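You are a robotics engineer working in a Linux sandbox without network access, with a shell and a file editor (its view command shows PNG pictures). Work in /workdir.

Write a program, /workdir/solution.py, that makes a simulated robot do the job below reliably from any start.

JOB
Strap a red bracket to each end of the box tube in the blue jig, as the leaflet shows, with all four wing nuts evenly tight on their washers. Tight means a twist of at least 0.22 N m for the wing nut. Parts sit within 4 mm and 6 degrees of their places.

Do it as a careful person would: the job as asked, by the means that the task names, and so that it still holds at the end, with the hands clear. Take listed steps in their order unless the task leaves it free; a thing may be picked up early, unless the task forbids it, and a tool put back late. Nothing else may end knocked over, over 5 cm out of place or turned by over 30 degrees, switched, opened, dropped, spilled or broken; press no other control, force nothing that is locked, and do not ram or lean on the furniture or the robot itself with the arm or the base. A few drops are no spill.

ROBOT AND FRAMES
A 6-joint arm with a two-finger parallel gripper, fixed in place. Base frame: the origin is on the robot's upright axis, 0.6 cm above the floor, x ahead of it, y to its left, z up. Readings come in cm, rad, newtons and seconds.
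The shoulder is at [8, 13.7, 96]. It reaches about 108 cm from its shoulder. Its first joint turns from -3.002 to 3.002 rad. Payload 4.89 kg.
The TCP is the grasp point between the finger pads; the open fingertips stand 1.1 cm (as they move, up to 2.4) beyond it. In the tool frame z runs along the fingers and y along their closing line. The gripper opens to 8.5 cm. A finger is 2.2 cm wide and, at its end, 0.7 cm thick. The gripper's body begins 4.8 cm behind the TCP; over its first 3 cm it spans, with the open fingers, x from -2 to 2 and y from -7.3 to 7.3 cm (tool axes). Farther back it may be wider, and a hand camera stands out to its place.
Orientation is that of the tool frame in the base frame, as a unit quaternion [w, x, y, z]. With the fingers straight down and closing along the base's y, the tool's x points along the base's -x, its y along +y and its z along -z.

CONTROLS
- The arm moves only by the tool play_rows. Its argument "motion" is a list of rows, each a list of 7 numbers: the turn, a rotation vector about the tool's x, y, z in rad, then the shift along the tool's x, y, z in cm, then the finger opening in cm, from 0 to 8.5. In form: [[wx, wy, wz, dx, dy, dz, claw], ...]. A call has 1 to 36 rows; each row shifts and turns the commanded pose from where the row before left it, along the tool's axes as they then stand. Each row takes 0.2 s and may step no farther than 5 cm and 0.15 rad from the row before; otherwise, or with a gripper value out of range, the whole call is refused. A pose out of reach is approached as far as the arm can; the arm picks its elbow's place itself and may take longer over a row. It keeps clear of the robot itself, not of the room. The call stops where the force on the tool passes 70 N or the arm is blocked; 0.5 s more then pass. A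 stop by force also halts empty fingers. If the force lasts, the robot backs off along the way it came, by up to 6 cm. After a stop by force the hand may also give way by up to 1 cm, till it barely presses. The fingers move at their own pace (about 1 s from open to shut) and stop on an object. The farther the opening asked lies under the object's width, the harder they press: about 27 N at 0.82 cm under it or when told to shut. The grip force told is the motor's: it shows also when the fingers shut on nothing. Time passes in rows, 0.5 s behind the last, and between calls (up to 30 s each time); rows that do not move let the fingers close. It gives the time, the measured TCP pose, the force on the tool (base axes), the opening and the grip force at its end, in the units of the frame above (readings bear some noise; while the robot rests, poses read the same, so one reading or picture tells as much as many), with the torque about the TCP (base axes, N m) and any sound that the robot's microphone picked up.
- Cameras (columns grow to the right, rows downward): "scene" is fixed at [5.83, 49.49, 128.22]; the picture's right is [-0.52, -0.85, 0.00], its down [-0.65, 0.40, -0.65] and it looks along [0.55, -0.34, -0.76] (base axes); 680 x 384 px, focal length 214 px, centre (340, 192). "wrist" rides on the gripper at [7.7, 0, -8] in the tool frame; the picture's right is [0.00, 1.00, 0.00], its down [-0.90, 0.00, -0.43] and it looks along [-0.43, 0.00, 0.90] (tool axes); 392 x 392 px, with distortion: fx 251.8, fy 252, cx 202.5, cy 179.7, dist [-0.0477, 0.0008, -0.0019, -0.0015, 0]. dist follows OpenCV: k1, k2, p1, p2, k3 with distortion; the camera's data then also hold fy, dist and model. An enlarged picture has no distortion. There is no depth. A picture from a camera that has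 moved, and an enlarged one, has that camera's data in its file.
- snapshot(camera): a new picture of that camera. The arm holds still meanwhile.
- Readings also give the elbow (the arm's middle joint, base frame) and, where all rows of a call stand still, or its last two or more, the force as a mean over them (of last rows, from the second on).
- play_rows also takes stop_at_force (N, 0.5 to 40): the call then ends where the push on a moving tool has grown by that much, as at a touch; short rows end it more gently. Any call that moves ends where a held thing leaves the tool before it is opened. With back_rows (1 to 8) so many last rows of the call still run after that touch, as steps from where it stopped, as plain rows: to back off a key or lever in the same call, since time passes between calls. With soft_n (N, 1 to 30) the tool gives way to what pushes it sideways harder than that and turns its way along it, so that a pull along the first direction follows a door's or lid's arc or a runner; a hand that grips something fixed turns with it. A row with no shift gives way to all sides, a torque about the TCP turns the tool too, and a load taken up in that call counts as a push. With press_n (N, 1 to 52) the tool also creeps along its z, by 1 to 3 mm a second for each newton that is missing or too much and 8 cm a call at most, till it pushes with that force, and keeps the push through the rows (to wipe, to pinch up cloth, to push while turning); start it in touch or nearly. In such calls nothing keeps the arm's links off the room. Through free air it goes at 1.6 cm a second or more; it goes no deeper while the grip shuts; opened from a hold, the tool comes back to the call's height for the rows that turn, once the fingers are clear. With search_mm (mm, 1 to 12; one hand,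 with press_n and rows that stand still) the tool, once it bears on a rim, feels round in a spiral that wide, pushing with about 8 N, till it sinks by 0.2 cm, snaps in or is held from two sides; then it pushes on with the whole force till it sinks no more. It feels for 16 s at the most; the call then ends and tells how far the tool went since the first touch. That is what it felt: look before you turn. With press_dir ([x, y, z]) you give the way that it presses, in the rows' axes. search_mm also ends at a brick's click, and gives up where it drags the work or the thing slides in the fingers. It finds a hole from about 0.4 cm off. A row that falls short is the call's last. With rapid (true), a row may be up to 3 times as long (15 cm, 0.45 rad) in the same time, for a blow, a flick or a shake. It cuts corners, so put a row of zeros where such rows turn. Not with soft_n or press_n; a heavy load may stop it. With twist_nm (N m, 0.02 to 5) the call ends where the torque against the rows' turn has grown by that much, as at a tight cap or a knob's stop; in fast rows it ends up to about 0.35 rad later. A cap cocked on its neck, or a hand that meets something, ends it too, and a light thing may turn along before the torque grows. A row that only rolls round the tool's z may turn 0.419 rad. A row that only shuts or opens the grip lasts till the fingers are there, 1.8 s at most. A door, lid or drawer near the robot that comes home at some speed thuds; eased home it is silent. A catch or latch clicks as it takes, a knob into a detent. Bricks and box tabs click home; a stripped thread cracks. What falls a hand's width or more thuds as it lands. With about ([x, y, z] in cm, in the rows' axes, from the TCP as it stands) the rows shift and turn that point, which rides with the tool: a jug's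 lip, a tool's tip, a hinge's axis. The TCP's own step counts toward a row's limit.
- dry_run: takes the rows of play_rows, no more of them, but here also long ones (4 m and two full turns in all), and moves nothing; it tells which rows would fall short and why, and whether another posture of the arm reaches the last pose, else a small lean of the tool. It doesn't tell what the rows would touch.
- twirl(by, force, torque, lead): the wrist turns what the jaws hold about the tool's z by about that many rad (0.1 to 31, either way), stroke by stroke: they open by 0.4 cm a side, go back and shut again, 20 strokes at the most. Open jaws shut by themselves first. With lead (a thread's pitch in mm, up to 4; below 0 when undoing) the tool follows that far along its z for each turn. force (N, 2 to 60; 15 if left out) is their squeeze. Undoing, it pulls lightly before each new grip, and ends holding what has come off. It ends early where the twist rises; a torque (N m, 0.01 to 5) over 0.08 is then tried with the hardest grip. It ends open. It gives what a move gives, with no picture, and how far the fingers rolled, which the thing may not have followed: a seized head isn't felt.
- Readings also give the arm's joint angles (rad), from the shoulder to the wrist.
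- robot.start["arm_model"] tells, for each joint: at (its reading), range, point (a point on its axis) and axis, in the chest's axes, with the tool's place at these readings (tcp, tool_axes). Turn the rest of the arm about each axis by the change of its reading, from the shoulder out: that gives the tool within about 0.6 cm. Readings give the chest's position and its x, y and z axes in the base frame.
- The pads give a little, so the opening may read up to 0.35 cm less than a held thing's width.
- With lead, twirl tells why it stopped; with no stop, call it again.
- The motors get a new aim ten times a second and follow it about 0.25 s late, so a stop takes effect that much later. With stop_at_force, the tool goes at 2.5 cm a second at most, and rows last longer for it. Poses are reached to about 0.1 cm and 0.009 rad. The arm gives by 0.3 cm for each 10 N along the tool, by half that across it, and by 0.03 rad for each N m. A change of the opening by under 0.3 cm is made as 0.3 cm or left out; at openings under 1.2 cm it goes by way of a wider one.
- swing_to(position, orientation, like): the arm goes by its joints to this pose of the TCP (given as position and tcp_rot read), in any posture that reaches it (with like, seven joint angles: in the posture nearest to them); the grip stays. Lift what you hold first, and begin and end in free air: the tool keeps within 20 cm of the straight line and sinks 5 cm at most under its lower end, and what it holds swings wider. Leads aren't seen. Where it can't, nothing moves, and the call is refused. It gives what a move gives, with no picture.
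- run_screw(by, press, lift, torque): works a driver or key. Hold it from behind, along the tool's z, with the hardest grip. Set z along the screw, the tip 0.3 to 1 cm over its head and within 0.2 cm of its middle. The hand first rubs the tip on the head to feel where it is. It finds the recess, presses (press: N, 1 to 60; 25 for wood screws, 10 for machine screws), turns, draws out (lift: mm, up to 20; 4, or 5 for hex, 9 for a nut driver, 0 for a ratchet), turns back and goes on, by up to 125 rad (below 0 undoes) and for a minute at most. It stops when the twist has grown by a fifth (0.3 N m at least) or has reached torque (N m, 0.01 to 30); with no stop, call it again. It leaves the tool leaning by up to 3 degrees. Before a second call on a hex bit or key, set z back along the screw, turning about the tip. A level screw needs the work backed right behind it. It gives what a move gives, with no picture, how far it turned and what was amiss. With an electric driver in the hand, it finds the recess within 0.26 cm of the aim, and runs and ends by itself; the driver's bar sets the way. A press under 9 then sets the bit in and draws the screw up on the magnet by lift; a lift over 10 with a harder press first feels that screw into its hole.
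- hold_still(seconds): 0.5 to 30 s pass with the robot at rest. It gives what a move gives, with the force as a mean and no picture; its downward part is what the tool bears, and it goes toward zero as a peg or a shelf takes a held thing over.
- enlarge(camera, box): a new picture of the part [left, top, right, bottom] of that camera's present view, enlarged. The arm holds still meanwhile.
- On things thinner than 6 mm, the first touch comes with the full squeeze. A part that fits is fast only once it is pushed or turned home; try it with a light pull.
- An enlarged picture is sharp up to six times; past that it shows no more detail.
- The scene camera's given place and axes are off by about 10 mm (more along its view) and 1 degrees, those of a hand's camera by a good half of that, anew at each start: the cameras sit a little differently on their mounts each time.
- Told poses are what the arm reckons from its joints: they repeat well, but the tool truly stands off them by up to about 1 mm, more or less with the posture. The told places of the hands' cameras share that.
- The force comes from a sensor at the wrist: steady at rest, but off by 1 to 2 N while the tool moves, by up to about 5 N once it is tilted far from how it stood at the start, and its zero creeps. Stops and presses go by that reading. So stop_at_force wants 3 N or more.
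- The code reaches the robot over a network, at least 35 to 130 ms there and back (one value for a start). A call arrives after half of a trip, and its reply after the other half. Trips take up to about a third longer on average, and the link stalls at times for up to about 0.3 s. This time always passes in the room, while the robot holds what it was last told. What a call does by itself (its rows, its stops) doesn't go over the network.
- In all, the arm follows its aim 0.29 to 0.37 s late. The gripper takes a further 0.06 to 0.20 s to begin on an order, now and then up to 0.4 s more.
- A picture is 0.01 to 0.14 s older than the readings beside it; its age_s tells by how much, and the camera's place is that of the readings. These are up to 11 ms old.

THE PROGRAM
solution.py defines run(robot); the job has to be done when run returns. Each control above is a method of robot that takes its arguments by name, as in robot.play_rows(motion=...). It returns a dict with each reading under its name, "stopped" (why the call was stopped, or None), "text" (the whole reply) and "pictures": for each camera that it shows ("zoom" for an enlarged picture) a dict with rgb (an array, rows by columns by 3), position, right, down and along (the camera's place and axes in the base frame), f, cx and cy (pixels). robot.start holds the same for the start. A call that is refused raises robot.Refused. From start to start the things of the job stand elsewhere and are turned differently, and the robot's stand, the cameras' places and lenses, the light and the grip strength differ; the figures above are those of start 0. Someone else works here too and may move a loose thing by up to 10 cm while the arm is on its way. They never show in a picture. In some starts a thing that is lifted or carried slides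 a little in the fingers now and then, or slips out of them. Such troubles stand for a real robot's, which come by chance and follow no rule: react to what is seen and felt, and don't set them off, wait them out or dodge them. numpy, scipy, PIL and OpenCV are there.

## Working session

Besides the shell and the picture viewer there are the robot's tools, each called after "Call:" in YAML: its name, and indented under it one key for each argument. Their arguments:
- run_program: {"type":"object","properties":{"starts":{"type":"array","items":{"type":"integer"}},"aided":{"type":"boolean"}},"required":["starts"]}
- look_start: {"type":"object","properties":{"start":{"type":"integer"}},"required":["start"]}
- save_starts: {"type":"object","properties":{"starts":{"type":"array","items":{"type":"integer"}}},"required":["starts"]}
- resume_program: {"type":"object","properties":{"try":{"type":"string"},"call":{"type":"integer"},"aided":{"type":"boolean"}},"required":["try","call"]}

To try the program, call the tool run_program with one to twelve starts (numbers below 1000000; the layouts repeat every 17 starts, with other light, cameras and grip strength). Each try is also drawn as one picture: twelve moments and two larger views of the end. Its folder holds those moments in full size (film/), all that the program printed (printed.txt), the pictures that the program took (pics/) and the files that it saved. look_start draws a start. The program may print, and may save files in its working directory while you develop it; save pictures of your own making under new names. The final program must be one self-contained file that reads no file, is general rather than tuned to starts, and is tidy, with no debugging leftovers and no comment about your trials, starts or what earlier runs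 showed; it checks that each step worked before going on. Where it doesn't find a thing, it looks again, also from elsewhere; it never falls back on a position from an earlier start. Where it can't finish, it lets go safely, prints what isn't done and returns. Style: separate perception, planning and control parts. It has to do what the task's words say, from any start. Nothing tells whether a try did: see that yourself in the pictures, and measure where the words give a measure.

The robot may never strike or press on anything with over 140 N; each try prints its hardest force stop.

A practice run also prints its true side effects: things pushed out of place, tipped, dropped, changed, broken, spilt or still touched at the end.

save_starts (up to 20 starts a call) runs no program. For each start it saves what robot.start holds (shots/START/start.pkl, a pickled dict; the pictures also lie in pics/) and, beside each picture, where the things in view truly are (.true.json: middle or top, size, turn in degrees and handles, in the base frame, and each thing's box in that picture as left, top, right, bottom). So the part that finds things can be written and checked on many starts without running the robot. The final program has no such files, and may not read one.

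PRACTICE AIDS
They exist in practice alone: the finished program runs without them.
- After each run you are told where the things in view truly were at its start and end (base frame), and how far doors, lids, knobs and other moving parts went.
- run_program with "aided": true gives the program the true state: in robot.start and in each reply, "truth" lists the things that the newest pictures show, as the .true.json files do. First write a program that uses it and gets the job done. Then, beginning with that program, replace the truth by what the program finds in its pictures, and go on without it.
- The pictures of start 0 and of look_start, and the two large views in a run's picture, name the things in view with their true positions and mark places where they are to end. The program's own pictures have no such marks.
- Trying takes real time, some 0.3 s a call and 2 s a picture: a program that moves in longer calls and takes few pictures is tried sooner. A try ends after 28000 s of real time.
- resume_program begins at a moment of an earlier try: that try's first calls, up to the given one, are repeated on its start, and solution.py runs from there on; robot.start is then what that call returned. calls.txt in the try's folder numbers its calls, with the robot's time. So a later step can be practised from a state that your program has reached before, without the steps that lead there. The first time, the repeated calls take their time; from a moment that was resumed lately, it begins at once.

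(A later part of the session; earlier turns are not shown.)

```bash
cd /workdir && cat src/i2_handle.py src/i3_wrench.py
```

```text
class Handler:
    """Picks things up and puts them down."""

    GENTLY = np.array([-0.22, 0.1, 0.42, 0.74])     # the steps in which the fingers squeeze a thin rim

    def __init__(self, pilot, eye):
        self.pilot, self.eye, self.arm, self.world = pilot, eye, pilot.arm, pilot.world
        self.last = None        # the thing taken last
        self.origin = None      # the tool's pose as it took that thing
        self.width = 0.0        # the fingers' opening on that thing

    def _opening_for(self, tool, width, thing):
        """How far the fingers may open around a thing without meeting anything else."""
        others = self.world.obstacles(thing)[1:]
        least = min(0.2, finger_boxes(width + Grasps.PLAY).at(tool).clearance(others) - 0.01)
        return next(min(8.5, width + play) for play in (1.8, 1.4, 1.0, 0.75, Grasps.PLAY)
                    if finger_boxes(width + play).at(tool).clearance(others) > least)

    def _standoff(self, tool, opening, length=5.0):
        """A pose from which the open hand can go straight to the tool pose."""
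        space = Space(self.arm.kin, self.world.obstacles(), opening)
        least = min(0.2, space.clearance(tool) - 0.03)
        up = unit(EZ - tool[:3, 1] * tool[2, 1])
        for share in (0.0, 0.3, 0.6):
            way = unit(share * up - (1 - share) * tool[:3, 2])
            if all(space.clearance(shifted(tool, d * way)) > least for d in np.arange(0.5, length + 0.1, 0.5)):
                return shifted(tool, length * way)
        return shifted(tool, length * up)

    def pick(self, thing, hop, exactly):
        """Takes a thing and lifts it. With exactly, it has to sit in the fingers as planned."""
        arm, tool = self.arm, thing.pose @ hop.grasp
        opening = self._opening_for(tool, hop.width, thing)
        thing.misses.append(tool)
        if not self.pilot.travel(self._standoff(tool, opening)):
            arm.grip(opening)
            if not self.pilot.travel(self._standoff(tool, opening)):
                raise Setback(f"no clear way to the {thing.kind.name}")
        self.world.disturb(thing.boxes, 0.6)
        if len(thing.misses) == 1 and not self._still_there(thing):
            raise Setback(f"the {thing.kind.name} has been moved")
        arm.grip(opening)
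        tool = self._reach_round(thing, tool, hop.width)
        self._squeeze(thing, hop.width, self._is_low(thing, tool, hop.width))
        DEV("gripped", arm.opening, "of", hop.width, arm.squeeze, "F", arm.force, "off", (inv(tool) @ arm.pose)[:3, 3])  # DEV
        if arm.opening < arm.claw + 0.12 or (exactly and not -0.2 - 0.15 * thing.kind.round < arm.opening - hop.width < 0.14):
            arm.grip(opening)
            raise Setback(f"the fingers did not get the {thing.kind.name}")
        off = (inv(tool) @ arm.pose)[:3, 3] * (1, 0, 1)
        self.pilot.held, self.pilot.hold = thing, shifted(inv(hop.grasp), -off)
        self.last, self.origin, self.width = thing, arm.pose, arm.opening
        if (hop.tips and self._tip_up(thing)) or arm.feel(shifted(arm.aim, 1.4 * EZ), 25, 0.0):
            raise Setback(f"the {thing.kind.name} is caught on something")
        arm.line(shifted(arm.aim, (2.6 + hop.sag) * EZ), 1.5)
        self.check_hold(exactly)

    def _squeeze(self, thing, width, low):
        """Shuts the fingers on a thing; step by step, where they have only a thin rim to hold."""
        for asked in width - self.GENTLY if thing.kind is WASHER or (low and width > 2) else []:
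            self.arm.grip(asked)
        if thing.kind is not WASHER:
            self.arm.grip(0)

    def _tip_up(self, thing):
        """Turns the held thing upright where it lies. Tells if something got in the way."""
        arm, hold = self.arm, self.pilot.hold
        poses = thing.kind.tipped_up(arm.pose @ hold, eased(16))
        stopped = arm.play([T @ inv(hold) for T in poses], stop_at_force=25)
        self.origin = arm.pose
        return bool(stopped)

    def _still_there(self, thing):
        picture, screens = self.eye.frame(apply(thing.pose, thing.shape.corners)), self.world.obstacles(thing)[1:]
        T, score = fit(thing.shape, thing.pose, [picture], NEAR, FLAT, screens)
        DEV_fit("last look", thing, T, score, [picture], self.world)  # DEV
        hidden = picture.edges(thing.shape, thing.pose, screens)[1].sum() < 20
        across = norm(np.cross(apply(T, thing.shape.middle) - thing.middle, unit(thing.middle - picture.eye)))
        return hidden or (score > 0.7 * thing.kind.sure and across < 0.26)

    def _is_low(self, thing, tool, width):
        return finger_boxes(width).at(tool).lowest() - self.world.floor(thing.middle, thing) < 0.2

    def _reach_round(self, thing, tool, width):
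        """Brings the open fingers round a thing; if it lies low, they feel for the floor. Gives the pose taken."""
        arm = self.arm
        if self._is_low(thing, tool, width):
            height = finger_boxes(arm.claw).at(tool).lowest() - self.world.floor(thing.middle, thing)
            touched = arm.feel(shifted(tool, 0.3 * EZ), slow=0.1) or arm.feel(shifted(tool, -(height + 0.3) * EZ), 3.0, 1.0)
            short = (arm.pose[2, 3] - tool[2, 3] + height) * touched
            DEV("touch floor", touched, short, "height", height)  # DEV
            if short < 0.2 or short < height + 0.1:
                tool = shifted(tool, short * (short < 0.2) * EZ)
                arm.line(tool)
                return tool
        elif not arm.feel(tool) or gap(arm.pose, tool)[0] < 0.15:
            return tool
        raise Setback(f"the fingers met something on their way round the {thing.kind.name}")

    def holding(self):
        return self.arm.opening > max(self.arm.claw + 0.12, 0.3 * self.width)

    def check_hold(self, exactly):
        """Makes sure that the thing is still held. With exactly, looks how it sits: it may have slid or swung."""
        thing, arm = self.pilot.held, self.arm
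        if not self.holding():
            raise Setback(f"the {thing.kind.name} slipped out of the fingers")
        if exactly:
            picture = self.eye.frame(apply(arm.pose @ self.pilot.hold, thing.shape.corners), 0.9)
            pinch = picture.tool @ pose(None, EZ * (fingertip(arm.opening) - 0.4))
            thing.pose = picture.tool @ self.pilot.hold
            T, score = fit_in_hand(thing, picture, pinch)
            DEV_fit("in hand", thing, T, score, [picture], self.world, pinch)  # DEV
            DEV("weight", arm.force[2], arm.squeeze)  # DEV
            if score < 0.9 * thing.kind.sure:
                raise Setback(f"the {thing.kind.name} does not sit in the fingers as it should")
            thing.pose, self.pilot.hold = T, inv(picture.tool) @ T

    def bring(self, target, height, exactly):
        """Carries the held thing to that height over a target pose."""
        arm, pilot, over = self.arm, self.pilot, shifted(target, height * EZ)
        tool = over @ inv(pilot.hold)
        if not any(pilot.travel(shifted(tool, above * EZ)) for above in (0, 2, 4)):
            raise Setback(f"no clear way for the {pilot.held.kind.name}")
        for _ in range(3):
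            self.check_hold(exactly)
            tool = over @ inv(pilot.hold)
            if Space(arm.kin, self.world.obstacles(pilot.held), arm.opening).clearance(tool) < 0.1:
                raise Setback(f"the {pilot.held.kind.name} has swung too far in the fingers")
            shift, turn = gap(arm.aim, tool)
            if exactly or shift > 0.5:
                arm.settle(tool)
            if shift < 0.5 and turn < 0.06:
                break

    def offers(self, play):
        """Offsets with which to offer a part to its seat; its place is least sure across the closing line."""
        along = unit(self.arm.pose[:3, 1] * (1, 1, 0))
        steps = ((0, 0), (1, 0), (-1, 0), (0, 0.9), (0, -0.9), (2, 0), (-2, 0), (3, 0), (-3, 0))
        return [play * (a * np.cross(along, EZ) + b * along) for a, b in steps]

    def lower(self, target, force, beyond, slow):
        """Lowers the held thing until it bears on something; gives its height over the target then."""
        self.arm.feel(shifted(target, -beyond * EZ) @ inv(self.pilot.hold), force, slow)
        height = (self.arm.pose @ self.pilot.hold)[2, 3] - target[2, 3]
        DEV("height", height, "lateral", ((self.arm.pose @ self.pilot.hold)[:3, 3] - target[:3, 3]) @ self.world.jig[:3, :2], "F", self.arm.force, self.arm.torque, self.arm.opening)  # DEV
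        if not self.holding():
            raise Setback(f"the {self.pilot.held.kind.name} was pushed out of the fingers")
        return height

    def lay(self, hop):
        """Puts the held thing down in the open."""
        self.bring(hop.target, 2.5 + hop.sag, False)
        self.arm.feel(shifted(self.arm.aim, -(4 + hop.sag) * EZ), 4.0, 2.3)
        self.pilot.held.misses.clear()
        self.pilot.held.halts.append(hop.target)
        self.release()

    def insert(self, target, seat):
        """Lowers the held thing into its seat and lets go."""
        self.bring(target, seat.entry, True)
        height = None
        for offset in self.offers(seat.play):
            if height is not None:
                height = max(height, 0.6) + 0.5
                self.arm.line(shifted(target, offset + height * EZ) @ inv(self.pilot.hold))
                self.check_hold(True)
                self.arm.settle(shifted(target, offset + height * EZ) @ inv(self.pilot.hold))
            beyond = 0.0 if seat.drop else 0.4 + Arm.GIVE * seat.push
            height = self.lower(shifted(target, offset), seat.push, beyond, seat.entry)
            if (height < 0.22 and self._is_level(target)) if seat.drop else height < 0.4:
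                return self.release()
        raise Setback(f"the {seat.name} would not go into its place")

    def _is_level(self, target):
        """Whether the held thing has come down evenly; one that has met a bolt's tip swings in the fingers."""
        self.check_hold(True)
        thing = self.pilot.held
        corners = apply(thing.pose, thing.shape.corners)
        return corners[:, 2].max() - apply(target, thing.shape.corners)[:, 2].max() < 0.28 + 0.04 * thing.shape.radius

    def release(self):
        """Lets go and draws the hand back."""
        thing, arm = self.pilot.held, self.arm
        thing.pose, self.pilot.held = arm.pose @ self.pilot.hold, None
        self.world.disturb(thing.boxes, 0.4)
        arm.grip(self._opening_for(arm.pose, arm.opening + 0.1, thing))
        self.withdraw()

    def withdraw(self):
        self.arm.line(self._standoff(self.arm.pose, self.arm.opening), 1.5)

    def recover(self):
        """After a setback: puts back what the hand holds, notes what it has lost, and gets it clear."""
        arm, pilot, thing = self.arm, self.pilot, self.pilot.held
        arm.rest(1.0)
        arm.aim = arm.pose
        self.world.disturb(hand_boxes(arm.opening).at(arm.pose), 1.5)
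        if thing is not None and self.holding():
            if gap(arm.pose, self.origin)[0] > 2:
                arm.line(shifted(arm.aim, 2 * EZ), 1.0)
                pilot.travel(shifted(self.origin, 3 * EZ))
            arm.feel(shifted(arm.aim, EZ * (self.world.bench - arm.aim[2, 3])), 5.0, 50)
            self.release()
        elif thing is not None:
            T, pilot.held = arm.pose @ pilot.hold, None
            middle = apply(T, thing.shape.middle)
            thing.pose = thing.shape.resting(T[:3, :3], middle, self.world.floor(middle, thing))
            self.world.disturb(thing.boxes, 6.0)
        if pilot.space().clearance(arm.aim) < 1:
            self.withdraw()


class Wrench:
    """Threads wing nuts on and tightens them, with the fingers on the hub between the wings."""

    WIDE = 5.2              # an opening that clears the wings
    ROLL = 2.9              # how far the wrist is rolled either way
    AHEAD = math.pi / 8     # the pads sit this far round the hub, with their edges close behind the wings
    WIND_UP = 0.17          # rad that the grip yields for each N m
    TIGHT = (0.36, 0.65)    # the twists (N m) between which all nuts are to end

    def __init__(self, handler):
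        self.handler, self.pilot, self.arm, self.world = handler, handler.pilot, handler.arm, handler.world

    def _roll(self, tool):
        return self.arm.kin.inverse(tool, strict=False)[5]

    def slack(self, nut):
        """The turn that a nut has left to go down to its washer, by the count of its turns."""
        return (nut.pose[2, 3] - self.world.jig[2, 3] - BRACKET_TOP - WASHER_HEIGHT) / LEAD

    def start(self, tip, seat):
        """Sets the held nut on the tip of a bolt and turns it, pressing lightly, until its thread has caught."""
        arm, pilot, nut = self.arm, self.pilot, self.pilot.held
        tip = turned(tip, EZ * (self._roll(tip @ inv(pilot.hold)) + self.ROLL - 0.3))
        for offset in self.handler.offers(seat.play):
            self.handler.bring(shifted(tip, offset), seat.entry, True)
            if abs(self.handler.lower(shifted(tip, offset), seat.push, 0.5, 1.0)) < 0.4:
                sunk = self._first_turn()
                if sunk is not None:
                    nut.pose = pose(frame_zx(EZ, (arm.pose @ pilot.hold)[:3, 0]), tip[:3, 3] - sunk * EZ)
                    pilot.held, nut.exact, nut.twist, nut.proofs = None, True, 0.0, 0
                    return arm.grip(self.WIDE)
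            arm.line(shifted(arm.aim, 0.8 * EZ), 0.5)
        raise Setback(f"the {seat.name} did not catch its thread")

    def _first_turn(self):
        """Gives how far the held nut has gone down its thread in its first turn; None if it is still free.

        Where the sinking leaves a doubt, a pull tells. It has to be light, as the work lies loose in the jig.
        """
        arm = self.arm
        centre, before = (arm.pose @ self.pilot.hold)[:3, 3], self._roll(arm.pose)
        jammed = arm.play([turned(arm.aim, -EZ * 0.145 * k, centre) for k in range(1, 37)], press_n=5, twist_nm=0.2)
        self.handler.check_hold(False)
        angle, sunk = self._roll(arm.pose) - before, centre[2] - (arm.pose @ self.pilot.hold)[2, 3]
        DEV("first stroke: sunk", sunk, "h", (arm.pose @ self.pilot.hold)[2, 3] - self.world.jig[2, 3], "F", arm.force, arm.torque, "angle", angle)  # DEV
        if jammed:
            arm.play([turned(arm.aim, EZ * (angle + 0.3) * s, centre) for s in eased((angle + 0.3) / 0.14)], press_n=2)
        elif sunk > 0.7 * LEAD * angle:
            return LEAD * angle
        seated = arm.pose
        arm.line(seated)
        if not arm.feel(shifted(seated, 0.6 * EZ), 3.0):
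            return None
        arm.line(seated)
        return 0.0 if jammed else max(sunk, 0.0)

    def _grasp(self, nut):
        """Shuts the fingers on a nut's hub, with the wrist rolled back as far as the wings allow.

        Gives what the sensor read for the twist while the fingers were still open.
        """
        arm = self.arm
        place = nut.pose[:3, 3] + EZ * (0.42 + fingertip(HUB))
        tool = min((pose(frame_zx(-EZ, s * nut.pose[:3, 0]) @ rot(EZ * self.AHEAD), place) for s in (1, -1)),
                   key=lambda T: (self._roll(T) + self.ROLL) % (2 * math.pi))
        if arm.claw != self.WIDE:
            arm.grip(self.WIDE)
        if gap(arm.pose, tool)[0] < 1:
            back = self._roll(arm.aim) - self._roll(tool)
            arm.play([tool @ pose(rot(EZ * back * (1 - s))) for s in eased(abs(back) / 0.4)] + [tool])
        else:
            self.leave()
            if not self.pilot.travel(shifted(tool, 3 * EZ)) or arm.feel(tool, 6.0, 0.0):
                raise Setback("the fingers did not get round a wing nut")
        zero = arm.torque[2]
        arm.grip(0)
        DEV("hub", arm.opening, "F", arm.force, arm.torque, "off", (inv(tool) @ arm.pose)[:3, 3], "roll", self._roll(arm.pose))  # DEV
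        if abs(arm.opening - HUB) > 0.25:
            arm.grip(self.WIDE)
            raise Setback("a wing nut is not on its bolt as it should be")
        return zero

    def _turn(self, nut, angle, step, **options):
        """Turns the nut in the fingers clockwise, and keeps count."""
        arm = self.arm
        before, count = self._roll(arm.pose), math.ceil(abs(angle) / step)
        arm.play([arm.aim @ pose(rot(EZ * angle * k / count)) for k in (*range(1, count + 1), count, count)], **options)
        done = self._roll(arm.pose) - before
        self._count(nut, done)
        DEV("turned", done, "slack", self.slack(nut), "F", arm.force, arm.torque, arm.opening)  # DEV

    @staticmethod
    def _count(nut, angle):
        nut.pose = shifted(turned(nut.pose, -EZ * angle), -EZ * LEAD * angle)

    def run_down(self, nut):
        """Runs a nut down until it is just short of its washer, or gets stiff."""
        stiff = False
        while self.slack(nut) > 1.6 and not stiff:
            self._grasp(nut)
            press = {"press_n": 4} if nut.pose[2, 3] - self.world.jig[2, 3] > THREAD_TOP - 0.09 else {}
            self._turn(nut, min(self.slack(nut) - 0.9, self.ROLL - self._roll(self.arm.aim)), 0.3, twist_nm=0.2, **press)
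            stiff = bool(self.arm.stopped)
            self.arm.grip(self.WIDE)
        self.leave()

    def tighten(self, nut):
        """Gives a nut its next share of the tightening, in small steps, or eases it if it is too tight."""
        arm, (least, most) = self.arm, self.TIGHT
        if self.slack(nut) < -25:
            raise Impasse("a wing nut turns without getting tight")
        self.run_down(nut)
        zero, before = self._grasp(nut), self.slack(nut)
        share = float(np.clip(before - 0.2, 0.7, 1.4))
        for _ in range(8):
            left = share - before + self.slack(nut)
            self._turn(nut, min(left, float(np.clip(0.8 * (least + 0.1 - nut.twist), 0.08, 0.36))), 0.06)
            nut.twist = arm.torque[2] - zero
            if nut.twist > least or share - before + self.slack(nut) < 0.05:
                break
        nut.proofs = nut.proofs + 1 if least < nut.twist < most and self.slack(nut) < 5 else 0
        DEV("TIGHT", apply(inv(self.world.jig), nut.pose[:3, 3])[:2].round(), nut.twist, "slack", self.slack(nut) + self.WIND_UP * nut.twist)  # DEV
        if nut.twist > most:
            self._turn(nut, max(-0.45, -self.ROLL - 0.1 - self._roll(arm.aim)), 0.06)
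            nut.twist = least
        self._count(nut, -self.WIND_UP * (arm.torque[2] - zero))
        arm.grip(self.WIDE)

    def leave(self):
        """Lifts the open fingers off whatever nut they are round."""
        if self.pilot.space().clearance(self.arm.aim) < 1:
            self.arm.line(shifted(self.arm.aim, 3.5 * EZ), 1.5)
```

```bash
cd /workdir && cat src/j_job.py
```

```text
# ======================================================================
# The job
# ======================================================================

def sight_jig(arm, eye):
    """The jig's rough pose from the fixed camera or, failing that, from the hand's as the hand turns on the spot."""
    def pictures():
        yield Picture(arm.robot.start["pictures"]["scene"])
        for turn in (0, 1.3, -2.6):
            arm.line(turned(arm.aim, EZ * turn))
            yield eye.take()

    for picture in pictures():
        T, score = fit_jig(picture, blue_patches(picture))
        if score > 0.3:
            return upright_jig(T)
    raise Impasse("the blue jig was not found")


class Job:
    """Takes the leaflet's steps in their order, and checks each of them."""

    TRIES = 16      # how often a step is taken up at most

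    def __init__(self, robot, seats):
        self.seats, self.troubles, self.upset = seats, (Setback, robot.Refused), False
        self.arm = Arm(robot)
        eye = Eye(self.arm)
        self.world = World(sight_jig(self.arm, eye))
        self.pilot, self.planner = Pilot(self.arm, self.world), Planner(self.arm.kin, self.world)
        self.scout, self.handler = Scout(self.pilot, eye), Handler(self.pilot, eye)
        self.wrench = Wrench(self.handler)

    def do(self):
        try:
            self.prepare()
            if not self.persist(self.advance, self.TRIES * len(self.seats)):
                raise Impasse("there were too many setbacks")
            self.persist(self.inspect, 2)
        finally:
            self.persist(self.stand_back, 3)

    def persist(self, step, tries):
        """Repeats a step, clearing up after setbacks, until it tells that it is done. Tells if it came to that."""
        for _ in range(tries):
            try:
                if self.upset:
                    self.handler.recover()
                    self.upset = False
                DEV_state(self)  # DEV
                if step():
                    return True
            except self.troubles as trouble:
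                print(f"Setback: {trouble}.")
                DEV("SETBACK", trouble)  # DEV
                self.upset = True
        return False

    def prepare(self):
        if not self.persist(self.scout.get_bearings, 3):
            raise Impasse("the workplace could not be surveyed")
        passed = []
        self.persist(lambda: self.clear_nut(passed), self.TRIES)

    def clear_nut(self, passed):
        """A step towards having no loose nut on the jig, next to it or among the straps. Tells if none is left."""
        world = self.world
        zone = Boxes.join([JIG.boxes.at(world.jig).grown(2.5), *(strap.boxes for strap in world.loose(STRAP))])

        def in_the_way(nut):
            return nut in world.near(zone, 2.5) and not any(gap(nut.pose, halt)[0] < 2.5 for halt in nut.halts)

        nuts = [nut for nut in world.all(NUT) if in_the_way(nut) and passed.count(nut) < 4]
        if not nuts:
            return True
        nut = self.scout.locate(min(nuts, key=passed.count))
        passed.append(nut)
        if in_the_way(nut):
            reserved = [spot for strap in world.loose(STRAP)[:1] for spot in self.planner.free_spots(strap, 1)]
            self.shift(nut, self.planner.hop_to_stand(nut, reserved))
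            self.scout.locate(nut)
        return False

    def advance(self):
        """Does the next thing that the assembly needs. Tells if it needs nothing more."""
        seat = self.next_seat()
        if seat is None:
            return self.tighten_round()
        DEV("=====", seat.name, self.arm.reply["time_s"])  # DEV
        seat.tries += 1
        if seat.tries > self.TRIES:
            raise Impasse(f"the {seat.name} could not be put in place")
        self.fill(seat)
        return False

    def next_seat(self):
        """The first seat that lacks its part. Parts that later ones hold in place are not checked again."""
        for stage in sorted({seat.stage for seat in self.seats}, reverse=True):
            if any([self.is_filled(seat) for seat in self.seats if seat.stage == stage]):
                break
        return next((seat for seat in self.seats if seat.part is None), None)

    def is_filled(self, seat):
        """Whether a seat has its part; it is looked at anew if it may have been disturbed."""
        part = seat.part
        if part and not part.exact:
            height = part.pose[2, 3]
            if not (self.scout.examine(part, 0.8) and seat.takes(part, self.world)):
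                part.fitted, part.exact, seat.part = False, False, None
            elif part.kind is NUT:
                part.pose[2, 3] = height    # the count of its turns is finer than the pictures
        return seat.part is not None

    def fill(self, seat):
        """A step towards having a part in this seat."""
        world = self.world
        if seat.kind not in (STRAP, TUBE) and not seat.strap(world).exact:
            self.scout.examine(seat.strap(world), 0.8)
        thing = self.fetch(seat)
        if not seat.takes(thing, world):
            hop = self.plan(thing, seat)
            if hop is None or not hop.last:
                return self.shift(thing, hop)
            self.handler.pick(thing, hop, True)
            if thing.kind is NUT:
                self.wrench.start(hop.target, seat)
            else:
                self.handler.insert(hop.target, seat)
                self.scout.examine(thing)
        if thing.exact and seat.takes(thing, world):
            seat.part, thing.fitted = thing, True
            if thing.kind is NUT:
                self.wrench.run_down(thing)

    def fetch(self, seat):
        """A loose part for a seat, looked at closely: one that is in it already, the one last handled, or the nearest."""
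        world = self.world
        loose = world.loose(seat.kind) or [self.scout.search(seat.kind)]
        if loose[0] is None:
            raise Impasse(f"no loose {seat.kind.name} was found")
        return self.scout.locate(min(loose, key=lambda thing: (
            not seat.takes(thing, world), thing is not self.handler.last, norm(thing.middle - seat.aim(world)[:3, 3]))))

    def plan(self, thing, seat):
        """The next hop of a thing on its way to a seat; None if there is none, or if such hops keep failing."""
        planner, goals = self.planner, seat.goals(self.world)
        if len(thing.misses) % 4 == 3 and thing.kind is not WASHER:
            return None
        if thing.kind is NUT:
            return planner.next_hop(thing, goals, []) or planner.hop_to_stand(thing)
        return (planner.next_hop(thing, goals, planner.free_spots(thing, 3))
                or planner.next_hop(thing, goals, planner.free_spots(thing, 8)))

    def shift(self, thing, hop):
        """Takes a thing to a halt in the open; without a planned hop, by a rough grasp."""
        hop = hop or self.planner.rough_hop(thing)
        if hop is None:
            self.world.disturb(thing.boxes, 6.0, (thing.kind, *BOARDS))
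            thing.misses.clear()
            raise Setback(f"there is no way to get hold of the {thing.kind.name}")
        self.handler.pick(thing, hop, False)
        self.handler.lay(hop)

    def tighten_round(self):
        """Gives each nut a little more, so that the brackets stay level. Tells if all have twice proved tight."""
        nuts = [seat.part for seat in self.seats if seat.kind is NUT]
        for pair in (nuts[:1:-1], nuts[:2]):
            if min(nut.proofs for nut in pair) < 2:
                for nut in pair:
                    self.wrench.tighten(nut)
        self.wrench.leave()
        return min(nut.proofs for nut in nuts) >= 2

    def inspect(self):
        """Looks whether the brackets, and with them all that they clamp, have kept their places under the tightening."""
        for seat in self.seats:
            if seat.kind is BRACKET and seat.part:
                seat.part.exact = False
                self.is_filled(seat)
        return True

    def stand_back(self):
        """Puts down what the hand may still hold, and takes it clear of the work."""
        self.handler.recover()
        return self.scout.view(self.world.jig[:3, 3], (36, 44), (70, 55), (0, 40, -40))


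def shortcomings(seats):
    """What is left undone, in words."""
    return ([f"the {seat.name} is not in its place" for seat in seats if seat.part is None]
            + [f"the {seat.name} is not tight" for seat in seats if seat.kind is NUT and seat.part and seat.part.proofs < 2])


def run(robot):
    seats = leaflet_seats()
    try:
        Job(robot, seats).do()
    except (Impasse, Setback, robot.Refused) as trouble:
        print(f"Stopped: {trouble}.")
    finally:
        undone = shortcomings(seats)
        print(f"Not done: {'; '.join(undone)}." if undone else "Both brackets are strapped on, and all four wing nuts are tight.")
```

Call:
run_program:
  starts: [51,54,56,61]

```text
start 51: the program ran to its end; ended at 1838 s after 956 calls; force stops 0; side effects: none; picture: runs/036_start51/film.png
truly, at the start (base frame, cm): box tube middle [35.3, 80.0, 76.4], turned -171.0 degrees; black bolt strap middle [73.2, 66.7, 73.9], turned -49.0 degrees; red angle bracket middle [47.4, 70.9, 77.2], turned -122.0 degrees; large washer middle [78.8, 36.9, 75.7], turned -138.0 degrees; large washer middle [82.8, 32.4, 75.7], turned -138.0 degrees; black bolt strap middle [82.4, 53.2, 73.9], turned -62.0 degrees; red angle bracket middle [53.7, 66.8, 77.2], turned -122.0 degrees; large washer middle [82.6, 40.2, 75.7], turned -138.0 degrees; large washer middle [86.6, 35.7, 75.7], turned -138.0 degrees; wing nut middle [81.8, 54.9, 74.4], turned -103.0 degrees; wing nut middle [84.2, 52.1, 74.2], turned 135.0 degrees; wing nut middle [80.7, 47.6, 74.4], turned 123.0 degrees; wing nut middle [68.1, 35.5, 74.2], turned -15.0 degrees; batten board middle [50.1, 69.2, 76.1], turned -32.0 degrees
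truly, at the end (base frame, cm): box tube middle [65.9, 52.2, 77.5], turned 130.0 degrees; black bolt strap middle [59.9, 59.4, 77.9], turned 38.0 degrees; red angle bracket middle [72.0, 44.6, 78.9], turned 38.0 degrees; large washer middle [56.7, 56.9, 80.9], turned -136.0 degrees; large washer middle [68.6, 42.3, 80.9], turned -61.0 degrees; black bolt strap middle [71.9, 44.9, 77.9], turned -141.0 degrees; red angle bracket middle [59.7, 59.6, 78.9], turned -142.0 degrees; large washer middle [63.1, 62.0, 80.9], turned -145.0 degrees; large washer middle [75.0, 47.5, 80.9], turned -149.0 degrees; wing nut middle [75.0, 47.5, 82.0], turned -32.0 degrees; wing nut middle [63.1, 62.0, 82.0], turned 161.0 degrees; wing nut middle [68.7, 42.3, 82.0], turned -39.0 degrees; wing nut middle [56.7, 56.9, 82.0], turned -18.0 degrees; batten board middle [50.1, 69.2, 76.1], turned -32.0 degrees; leaflet middle [87.5, 68.0, 88.1], turned -50.0 degrees; peg board middle [79.0, 33.0, 74.7], turned -48.0 degrees
Setback: the strap has been moved.
Setback: the bracket has been moved.
Both brackets are strapped on, and all four wing nuts are tight.

start 54: the program ran to its end; ended at 1392 s after 763 calls; force stops 0; side effects: none; picture: runs/036_start54/film.png
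truly, at the start (base frame, cm): box tube middle [26.3, 80.8, 77.8], turned 124.0 degrees; black bolt strap middle [57.9, 62.0, 75.3], turned -39.0 degrees; red angle bracket middle [39.8, 70.1, 78.6], turned -135.0 degrees; large washer middle [78.9, 42.7, 77.1], turned -129.0 degrees; large washer middle [83.6, 38.9, 77.1], turned -129.0 degrees; black bolt strap middle [67.9, 54.8, 75.3], turned -27.0 degrees; red angle bracket middle [45.1, 64.8, 78.6], turned -135.0 degrees; large washer middle [82.1, 46.6, 77.1], turned -129.0 degrees; large washer middle [86.8, 42.8, 77.1], turned -129.0 degrees; wing nut middle [73.0, 20.0, 75.6], turned 92.0 degrees; wing nut middle [53.5, 35.6, 75.6], turned 19.0 degrees; wing nut middle [64.2, 44.6, 76.3], turned -45.0 degrees; wing nut middle [71.2, 57.3, 75.6], turned 134.0 degrees; batten board middle [42.1, 67.8, 77.5], turned -45.0 degrees; leaflet middle [72.7, 72.0, 89.5], turned -39.0 degrees
truly, at the end (base frame, cm): box tube middle [57.5, 48.6, 78.8], turned 141.0 degrees; black bolt strap middle [50.2, 54.5, 79.3], turned 51.0 degrees; red angle bracket middle [65.1, 42.7, 80.2], turned 51.0 degrees; large washer middle [52.7, 57.6, 82.2], turned -46.0 degrees; large washer middle [67.5, 45.9, 82.2], turned -17.0 degrees; black bolt strap middle [64.9, 42.7, 79.3], turned -129.0 degrees; red angle bracket middle [50.0, 54.7, 80.2], turned -129.0 degrees; large washer middle [47.6, 51.2, 82.2], turned -29.0 degrees; large washer middle [95.0, 46.5, 75.9], turned 26.0 degrees; wing nut middle [73.0, 20.0, 75.6], turned 92.0 degrees; wing nut middle [55.3, 35.0, 75.8], turned 172.0 degrees; wing nut middle [49.5, 40.1, 75.5], turned -68.0 degrees; wing nut middle [66.0, 29.6, 75.6], turned -41.0 degrees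; batten board middle [42.1, 67.9, 77.5], turned -45.0 degrees; leaflet middle [72.7, 72.0, 89.5], turned -39.0 degrees; peg board middle [80.1, 39.3, 76.1], turned -37.0 degrees
Setback: the washer has been moved.
Setback: the fingers did not get the washer.
Setback: the fingers did not get the washer.
Setback: a move was cut short (stopped in row 8: the held thing left the tool; the commanded pose is now the measured one).
Setback: a washer is not where it was.
Stopped: no loose washer was found.
Not done: the right front washer is not in its place; the left rear wing nut is not in its place; the left front wing nut is not in its place; the right rear wing nut is not in its place; the right front wing nut is not in its place.

start 56: the program ran to its end; ended at 1984 s after 990 calls; force stops 0; side effects: none; picture: runs/036_start56/film.png
truly, at the start (base frame, cm): box tube middle [20.4, 83.5, 76.6], turned 54.0 degrees; black bolt strap middle [54.9, 62.9, 74.1], turned -42.0 degrees; red angle bracket middle [28.6, 63.4, 77.4], turned -115.0 degrees; large washer middle [70.2, 44.2, 75.9], turned -131.0 degrees; large washer middle [74.7, 40.2, 75.9], turned -131.0 degrees; black bolt strap middle [64.7, 55.6, 74.1], turned -35.0 degrees; red angle bracket middle [35.4, 60.2, 77.4], turned -115.0 degrees; large washer middle [73.5, 47.9, 75.9], turned -131.0 degrees; large washer middle [78.0, 44.0, 75.9], turned -131.0 degrees; wing nut middle [54.4, 36.9, 74.3], turned -83.0 degrees; wing nut middle [70.3, 50.7, 74.4], turned -155.0 degrees; wing nut middle [65.8, 54.6, 74.5], turned -172.0 degrees; wing nut middle [56.7, 26.0, 74.5], turned 132.0 degrees; batten board middle [31.4, 62.1, 76.3], turned -25.0 degrees; leaflet middle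 [65.1, 73.3, 88.4], turned -35.0 degrees; peg board middle [70.8, 40.3, 74.9], turned -41.0 degrees
truly, at the end (base frame, cm): box tube middle [50.8, 50.6, 77.7], turned 143.0 degrees; black bolt strap middle [43.3, 56.2, 78.1], turned 53.0 degrees; red angle bracket middle [58.6, 44.9, 79.1], turned 53.0 degrees; large washer middle [45.8, 59.5, 81.1], turned -135.0 degrees; large washer middle [60.8, 48.2, 81.1], turned -50.0 degrees; black bolt strap middle [58.3, 45.0, 78.1], turned -127.0 degrees; red angle bracket middle [43.1, 56.3, 79.1], turned -128.0 degrees; large washer middle [40.8, 52.9, 81.1], turned -145.0 degrees; large washer middle [55.9, 41.7, 81.1], turned -58.0 degrees; wing nut middle [40.8, 52.9, 82.2], turned -17.0 degrees; wing nut middle [60.8, 48.3, 82.2], turned -26.0 degrees; wing nut middle [45.8, 59.5, 82.2], turned 164.0 degrees; wing nut middle [55.8, 41.7, 82.2], turned 148.0 degrees; batten board middle [31.4, 62.1, 76.3], turned -25.0 degrees; leaflet middle [65.1, 73.3, 88.4], turned -35.0 degrees; peg board middle [70.8, 40.3, 74.9], turned -41.0 degrees
Both brackets are strapped on, and all four wing nuts are tight.

start 61: the program ran to its end; ended at 1794 s after 908 calls; force stops 0; side effects: none; picture: runs/036_start61/film.png
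truly, at the start (base frame, cm): box tube middle [14.2, 82.3, 76.5], turned 57.0 degrees; black bolt strap middle [49.4, 74.4, 74.0], turned -26.0 degrees; red angle bracket middle [26.3, 74.4, 77.3], turned -105.0 degrees; large washer middle [65.4, 49.9, 75.8], turned -117.0 degrees; large washer middle [70.8, 47.2, 75.8], turned -117.0 degrees; black bolt strap middle [59.8, 66.0, 74.0], turned -39.0 degrees; red angle bracket middle [33.6, 72.4, 77.3], turned -105.0 degrees; large washer middle [67.7, 54.4, 75.8], turned -117.0 degrees; large washer middle [73.0, 51.7, 75.8], turned -117.0 degrees; wing nut middle [72.7, 40.0, 74.3], turned 177.0 degrees; wing nut middle [58.7, 62.6, 75.6], turned 89.0 degrees; wing nut middle [67.3, 64.5, 74.3], turned 7.0 degrees; wing nut middle [79.4, 54.2, 74.3], turned -123.0 degrees; batten board middle [29.4, 73.5, 76.2], turned -15.0 degrees
truly, at the end (base frame, cm): box tube middle [48.1, 57.8, 77.5], turned -31.0 degrees; black bolt strap middle [40.2, 62.7, 78.0], turned 58.0 degrees; red angle bracket middle [56.3, 52.8, 78.9], turned 58.0 degrees; large washer middle [38.0, 59.2, 80.9], turned -140.0 degrees; large washer middle [53.9, 49.5, 80.9], turned -35.0 degrees; black bolt strap middle [56.1, 53.0, 78.0], turned -122.0 degrees; red angle bracket middle [40.0, 62.8, 78.9], turned -122.0 degrees; large washer middle [42.4, 66.2, 80.9], turned -95.0 degrees; large washer middle [58.3, 56.4, 80.9], turned -29.0 degrees; wing nut middle [54.0, 49.5, 82.0], turned 157.0 degrees; wing nut middle [38.0, 59.2, 82.0], turned 178.0 degrees; wing nut middle [42.4, 66.2, 82.0], turned -7.0 degrees; wing nut middle [58.3, 56.5, 82.0], turned 162.0 degrees; batten board middle [29.4, 73.5, 76.2], turned -15.0 degrees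; leaflet middle [61.1, 82.1, 88.2], turned -32.0 degrees; peg board middle [67.0, 46.3, 74.8], turned -27.0 degrees
Setback: the strap has been moved.
Both brackets are strapped on, and all four wing nuts are tight.
```

```bash
cd /workdir; for s in 54 51 56 61; do echo == $s; python dev/brief.py 036_start$s | cut -c1-260; done
```

```text
== 54

0@-1 0s: bracket.83 bracket.86 tube.83 peg board.86 batten board.83 strap.43/88 strap.59/92 washer.84 washer.84 washer.86 washer.85 nut.71/123 nut.62/90 nut.63/90 nut.62/90
1@63 231s: [(3,3,3.8,2.2),(63,46,3.8,2.6)] l.71 g3.76 nut.62/123
2@67 278s: [(6,65,3.76,3.3)] l.62 g3.72 nut.63/0
3@71 332s: [(10,11,2.0,1.7),(6,65,3.76,3.3)] l.65 g1.88 nut.65/90
4@75 388s:
5@75 388s: Lstrap [(2,2,0.78,1.1),(42,50,0.78,1.8)] l.35 g0.76
6@76 430s: Lstrap strap.56/92 [(42,50,0.78,1.8)] l.50 g0.76 h.63 h.68 H0.01 strap.64/0
7@85 493s: Rstrap strap.53/92 [(2,2,0.78,0.9),(42,50,0.78,1.8)] l.58 g0.76
8@89 546s: Rstrap strap.54/92 [(42,50,0.78,1.8)] l.41 g0.76 h.67 h.71 H0.01 strap.68/0
9@98 613s: tube [(0,0,4.0,0.2)] l.85 g4.01 h.87 h.84 H0.01 tube.66
10@104 658s: Lbracket strap.63/0 [(0,0,3.8,0.6)] l.85 g3.80 h.83 h.82 H0.00 h.82 bracket.78
11@114 708s: Rbracket strap.59/0 [(0,0,3.8,0.7)] l.85 g3.80 h.81 h.83 H-0.04 h.83 bracket.72
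12@124 759s: LRwasher strap.61/0 [(0,0,2.4,0.5)] l.90 g2.39 h.90 h.91 H-0.02 h.92 washer.85
13@134 812s: LFwasher strap.54/0 [(0,0,2.4,0.6)] l.91 g2.36 h.85 h.90 H0.07 h.91 washer.84
14@144 864s: RRwasher strap.61/0 [(0,0,2.4,0.6)] l.91 g2.36 h.90 h.91 H0.11 h.91 washer.86
15@154 918s: RFwasher strap.55/0 [(8,8,2.4,1.6)] l.10 SETBACK the washer has been moved
16@158 932s: RFwasher washer.86 washer.86 peg board.87 [(32,32,2.4,4.3)] l.83 g1.44 SETBACK the fingers did not get the washer
17@167 977s: RFwasher washer.87 [(32,32,2.4,4.3)] l.78 g1.73 SETBACK the fingers did not get the washer
18@171 1010s: RFwasher washer.86 [(8,8,2.4,2.0)] g2.17 h.91 stopped in row 8: the held thing left the tool; the commanded pose is now the SETBACK a move was cut short (stopped in row 8: the held thing left th
19@175 1043s: RFwasher washer.16 washer.19 washer.17 washer.17 washer.29 washer.18 washer.19 SETBACK a washer is not where it was
20@207 1166s: RFwasher washer.20 washer.16 washer.26 washer.14 washer.24 washer.24 washer.14 washer.21 washer.20
21@274 1386s: real 1045.513 cpu 236.304
== 51

0@-1 0s: bracket.86 bracket.55 tube.88 peg board.88 batten board.78 strap.62/92 strap.59/92 washer.85 washer.86 washer.86 washer.87 nut.71/90 nut.66/0 nut.60/90 nut.63/83
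1@58 210s: [(6,65,3.76,3.5)] l.68 g3.72 nut.65/0
2@62 258s: [(20,20,3.8,1.6)] l.70 g3.77 nut.68/0
3@66 296s: strap.59/92 rough hop wing nut 3.394 [ 0.285  0.19  -0.939] l.71 g3.17 nut.64/90
4@73 355s: strap.50/92 rough hop wing nut 3.538 [ 0.  0. -1.] l.68 g3.53 nut.65/90
5@79 405s:
6@79 405s: Lstrap [(8,8,0.78,1.2),(22,70,0.78,2.8)] l.58 g0.77
7@80 443s: Lstrap strap.52/92 [(22,70,0.78,2.8)] l.54 g0.77 h.58 h.64 H0.05 strap.63/0
8@89 503s: Rstrap strap.64/92 [(2,2,0.25,0.7),(72,20,0.78,2.5)] l.47 g0.24
9@92 541s: Rstrap strap.50/92 [(72,20,0.78,2.5)] l.05 SETBACK the strap has been moved
10@96 557s: Rstrap strap.47/92 [(72,20,0.78,4.0)] g0.77 h.68 h.67 H0.02 strap.67/0
11@104 618s: tube [(0,0,4.0,0.2)] l.86 g4.01 h.89 h.85 H0.00 tube.71
12@110 665s: Lbracket strap.65/0 [(40,50,3.8,1.8),(40,50,3.8,1.9)] l.34 SETBACK the bracket has been moved
13@114 678s: Lbracket bracket.74 [(0,0,3.8,0.4)] l.92 g3.79 h.87 h.88 H-0.05 h.79 bracket.82
14@124 732s: Rbracket strap.66/0 [(0,0,3.8,0.8)] l.91 g3.79 h.86 h.88 H0.03 h.84 bracket.78
15@134 785s: LRwasher strap.66/0 [(0,0,2.4,0.5)] l.89 g2.40 h.87 h.90 H-0.02 h.94 washer.87
16@144 834s: LFwasher strap.63/0 [(0,0,2.4,0.5)] l.89 g2.40 h.89 h.93 H0.01 h.94 washer.88
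17@154 882s: RRwasher strap.65/0 [(0,0,2.4,0.5)] l.90 g2.35 h.90 h.91 H-0.01 h.95 washer.88
18@164 932s: RFwasher strap.61/0 [(0,0,2.4,0.5)] l.90 g2.35 h.92 h.92 H-0.01 h.94 washer.88
19@174 985s: LRnut strap.63/0 [(1,1,2.0,1.5),(6,65,3.76,3.3)] l.72 g1.97
20@178 1037s: LRnut nut.64/90 [(6,65,3.76,3.3)] l.68 g3.72
21@182 1083s: LRnut nut.66/0 [(0,0,1.69,0.6)] l.63 g1.68 h.79 h.78 H-0.03 sunk0.090
22@188 1197s: LFnut [(0,0,1.69,0.6)] l.63 g1.68 h.74 h.81 H0.02 sunk0.140
23@191 1292s: RRnut strap.59/0 [(0,0,1.69,0.6)] l.73 g1.68 h.83 h.79 H-0.01 sunk0.120
24@197 1398s: RFnut [(1,1,2.0,1.5),(6,65,3.76,3.3)] l.73 g1.97
25@198 1442s: RFnut nut.66/90 [(6,65,3.76,3.3)] l.66 g3.67
26@202 1492s: RFnut nut.67/0 [(0,0,1.69,1.0)] l.68 g1.68 h.82 h.79 H0.00 sunk0.130
27@208 1598s: T0.03@0.2 T0.05@0.2 T0.01@0.2 T0.04@0.2
28@208 1661s: T0.26@-0.5 T0.38@-0.4 T0.25@-0.5 T0.29@-0.4
29@208 1724s: T0.48@-0.5 T0.39@-0.4 T0.44@-0.5 T0.47@-0.5
30@208 1769s: T0.53@-0.6 T0.46@-0.5 T0.46@-0.5 T0.38@-0.5
31@208 1815s: bracket.81 bracket.77
32@214 1834s: real 2006.076 cpu 190.702
== 56

0@-1 0s: bracket.89 bracket.82 tube.82 peg board.82 batten board.76 strap.49/92 strap.49/92 washer.82 washer.82 washer.79 washer.80 nut.62/90 nut.64/90 nut.62/123 nut.67/90
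1@63 231s: [(20,56,3.8,2.7)] l.73 g3.76 nut.63/0
2@67 283s: rough hop wing nut 1.948 [ 0.  0. -1.] l.62 g1.76 nut.64/90
3@71 320s: strap.54/92 rough hop wing nut 2.895 [ 0.  0. -1.] l.73 g2.36 nut.62/90
4@78 369s:
5@78 369s: Lstrap [(2,2,0.25,0.6),(52,40,0.78,1.8)] l.51 g0.24
6@79 416s: Lstrap strap.50/92 [(52,40,0.78,1.8)] l.53 g0.76 h.61 h.58 H0.03 strap.66/0
7@88 479s: Rstrap [(2,2,0.25,0.5),(52,40,0.78,1.8)] l.51 g0.24
8@89 516s: Rstrap strap.50/92 [(52,40,0.78,1.8)] l.48 g0.76 h.61 h.67 H-0.01 strap.69/0
9@98 579s: tube [(0,0,4.0,0.2)] l.72 g4.00 h.88 h.78 H-0.03 tube.69
10@104 628s: Lbracket strap.60/0 [(0,0,3.8,0.7)] l.91 g3.80 h.82 h.84 H-0.06 h.81 bracket.73
11@114 676s: Rbracket strap.61/0 [(0,0,3.8,0.7)] l.91 g3.80 h.88 h.86 H-0.08 h.84 bracket.77
12@124 730s: LRwasher strap.53/0 [(0,0,2.4,0.6)] l.85 g2.40 h.90 h.89 H0.02 h.91 washer.86
13@134 780s: LFwasher strap.56/0 [(0,0,2.4,0.7)] l.87 g2.36 h.88 h.92 h.91 H0.05 h.93 washer.85
14@145 834s: RRwasher strap.59/0 [(0,0,2.4,0.6)] l.86 g2.36 h.90 h.91 H0.05 h.91 washer.84
15@155 888s: RFwasher strap.59/0 [(0,0,2.4,0.6)] l.84 g2.36 h.91 h.89 H-0.02 h.91 washer.83
16@165 941s: LRnut strap.51/0 [(0,0,3.8,0.2)] l.67 g3.76
17@169 977s: LRnut nut.64/0 [(0,0,3.8,0.2)] l.74 g3.76
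18@173 1018s: LRnut nut.63/0 [(0,0,3.8,0.2)] l.61 g3.76
19@177 1057s: LRnut nut.65/0 [(0,0,3.8,0.2)] l.60 g3.76
20@181 1099s: LRnut nut.65/0 [(0,0,1.69,0.6)] l.64 g1.68 h.77 h.79 H-0.02 sunk0.140
21@187 1207s: LFnut [(6,65,3.76,3.4)] l.68 g3.68
22@188 1247s: LFnut nut.61/0 [(0,0,1.69,0.6)] l.63 g1.68 h.73 h.78 H-0.03 sunk0.110
23@194 1368s: RRnut strap.57/0 [(19,19,2.0,1.9),(6,65,3.76,3.6)] l.71 g1.96
24@198 1423s: RRnut nut.64/90 [(6,65,3.76,3.4)] l.70 g3.72
25@202 1474s: RRnut nut.61/0 [(0,0,1.69,0.6)] l.62 g1.68 h.73 h.78 H-0.01 sunk0.089
26@208 1590s: RFnut [(40,36,3.8,1.4)] l.64 g3.76
27@209 1628s: RFnut nut.65/0 [(0,0,1.69,0.6)] l.63 g1.68 h.72 h.79 H-0.01 sunk0.090
28@215 1736s: T0.07@0.2 T0.06@0.2 T0.04@0.2 T0.06@0.2
29@215 1801s: T0.30@-0.4 T0.38@-0.3 T0.29@-0.4 T0.34@-0.4
30@215 1866s: T0.52@-0.5 T0.41@-0.3 T0.47@-0.5 T0.45@-0.5
31@215 1913s: T0.42@-0.5 T0.45@-0.4 T0.39@-0.5 T0.38@-0.5
32@215 1959s: bracket.74 bracket.78
33@221 1979s: real 2062.979 cpu 210.287
== 61

0@-1 0s: bracket.89 bracket.83 tube.85 peg board.87 batten board.79 strap.54/92 strap.48/92 washer.88 washer.85 washer.87 washer.86 nut.73/90 nut.69/90 nut.68/90 nut.72/92 nut.71/92
1@63 227s: [(6,65,3.76,4.3)] l.64 g3.72 nut.65/0
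2@67 276s: strap.54/92 [(22,56,3.8,1.6)] l.75 g3.75 nut.66/0
3@74 328s:
4@74 328s: Lstrap [(2,2,0.25,0.3),(42,50,0.78,1.8)] l.03 SETBACK the strap has been moved
5@75 340s: Lstrap strap.57/92 strap.54/92 [(2,2,0.25,0.3),(42,50,0.78,1.8)] l.56 g0.24
6@82 392s: Lstrap strap.49/92 batten board.89 [(42,50,0.78,1.8)] l.48 g0.75 h.62 h.67 H0.04 strap.70/0
7@94 466s: Rstrap strap.55/92 [(2,2,0.25,0.3),(42,50,0.78,1.8)] l.50 g0.24
8@98 512s: Rstrap strap.50/92 [(42,50,0.78,1.8)] l.48 g0.75 h.71 h.70 H-0.01 strap.72/0
9@107 580s: tube [(0,0,4.0,0.2)] l.80 g3.99 h.90 h.84 H-0.04 tube.70
10@113 626s: Lbracket strap.66/0 [(0,0,3.8,0.7)] l.94 g3.81 h.89 h.89 H-0.06 h.86 bracket.81
11@123 676s: Rbracket strap.67/0 [(0,0,3.8,0.7)] l.91 g3.81 h.91 h.89 H0.02 h.87 bracket.84
12@133 729s: LRwasher strap.67/0 [(0,0,2.4,0.6)] l.91 g2.40 h.89 h.89 H0.06 h.93 washer.88
13@143 780s: LFwasher strap.63/0 [(0,0,2.4,0.6)] l.91 g2.37 h.91 h.92 H-0.01 h.95 washer.88
14@153 829s: RRwasher strap.63/0 [(0,0,2.4,0.6)] l.89 g2.37 h.87 h.92 H-0.02 h.95 washer.89
15@163 884s: RFwasher strap.63/0 [(0,0,2.4,0.5)] l.90 g2.40 h.90 h.92 H-0.01 h.94 washer.89
16@173 935s: LRnut strap.63/0 [(0,0,1.69,0.6)] l.74 g1.68 h.83 h.80 H-0.05 sunk0.100
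17@179 1047s: LFnut [(10,10,3.8,0.3)] l.64 g3.75
18@180 1079s: LFnut nut.72/0 [(0,0,1.69,0.6)] l.70 g1.68 h.81 h.83 H-0.03 sunk0.120
19@186 1192s: RRnut strap.59/0 [(30,46,3.8,2.1)] l.76 g3.75
20@190 1237s: RRnut nut.69/0 [(0,0,1.69,0.6)] l.67 g1.68 h.78 h.76 H-0.04 sunk0.100
21@196 1344s: RFnut [(1,1,2.0,2.2),(6,65,3.76,3.3)] l.73 g2.01
22@197 1391s: RFnut nut.68/90 [(6,65,3.76,3.3)] l.63 g3.72
23@201 1437s: RFnut nut.67/0 [(0,0,1.69,0.6)] l.67 g1.68 h.79 h.83 H-0.02 sunk0.120
24@207 1548s: T0.06@0.2 T0.05@0.2 T0.03@0.2 T0.05@0.2
25@207 1613s: T0.31@-0.4 T0.37@-0.4 T0.34@-0.4 T0.39@-0.3
26@207 1678s: T0.45@-0.5 T0.39@-0.4 T0.37@-0.5 T0.37@-0.3
27@207 1723s: T0.43@-0.5 T0.38@-0.4 T0.42@-0.4 T0.38@-0.4
28@207 1768s: bracket.79 bracket.80
29@213 1790s: real 1907.458 cpu 183.997
```

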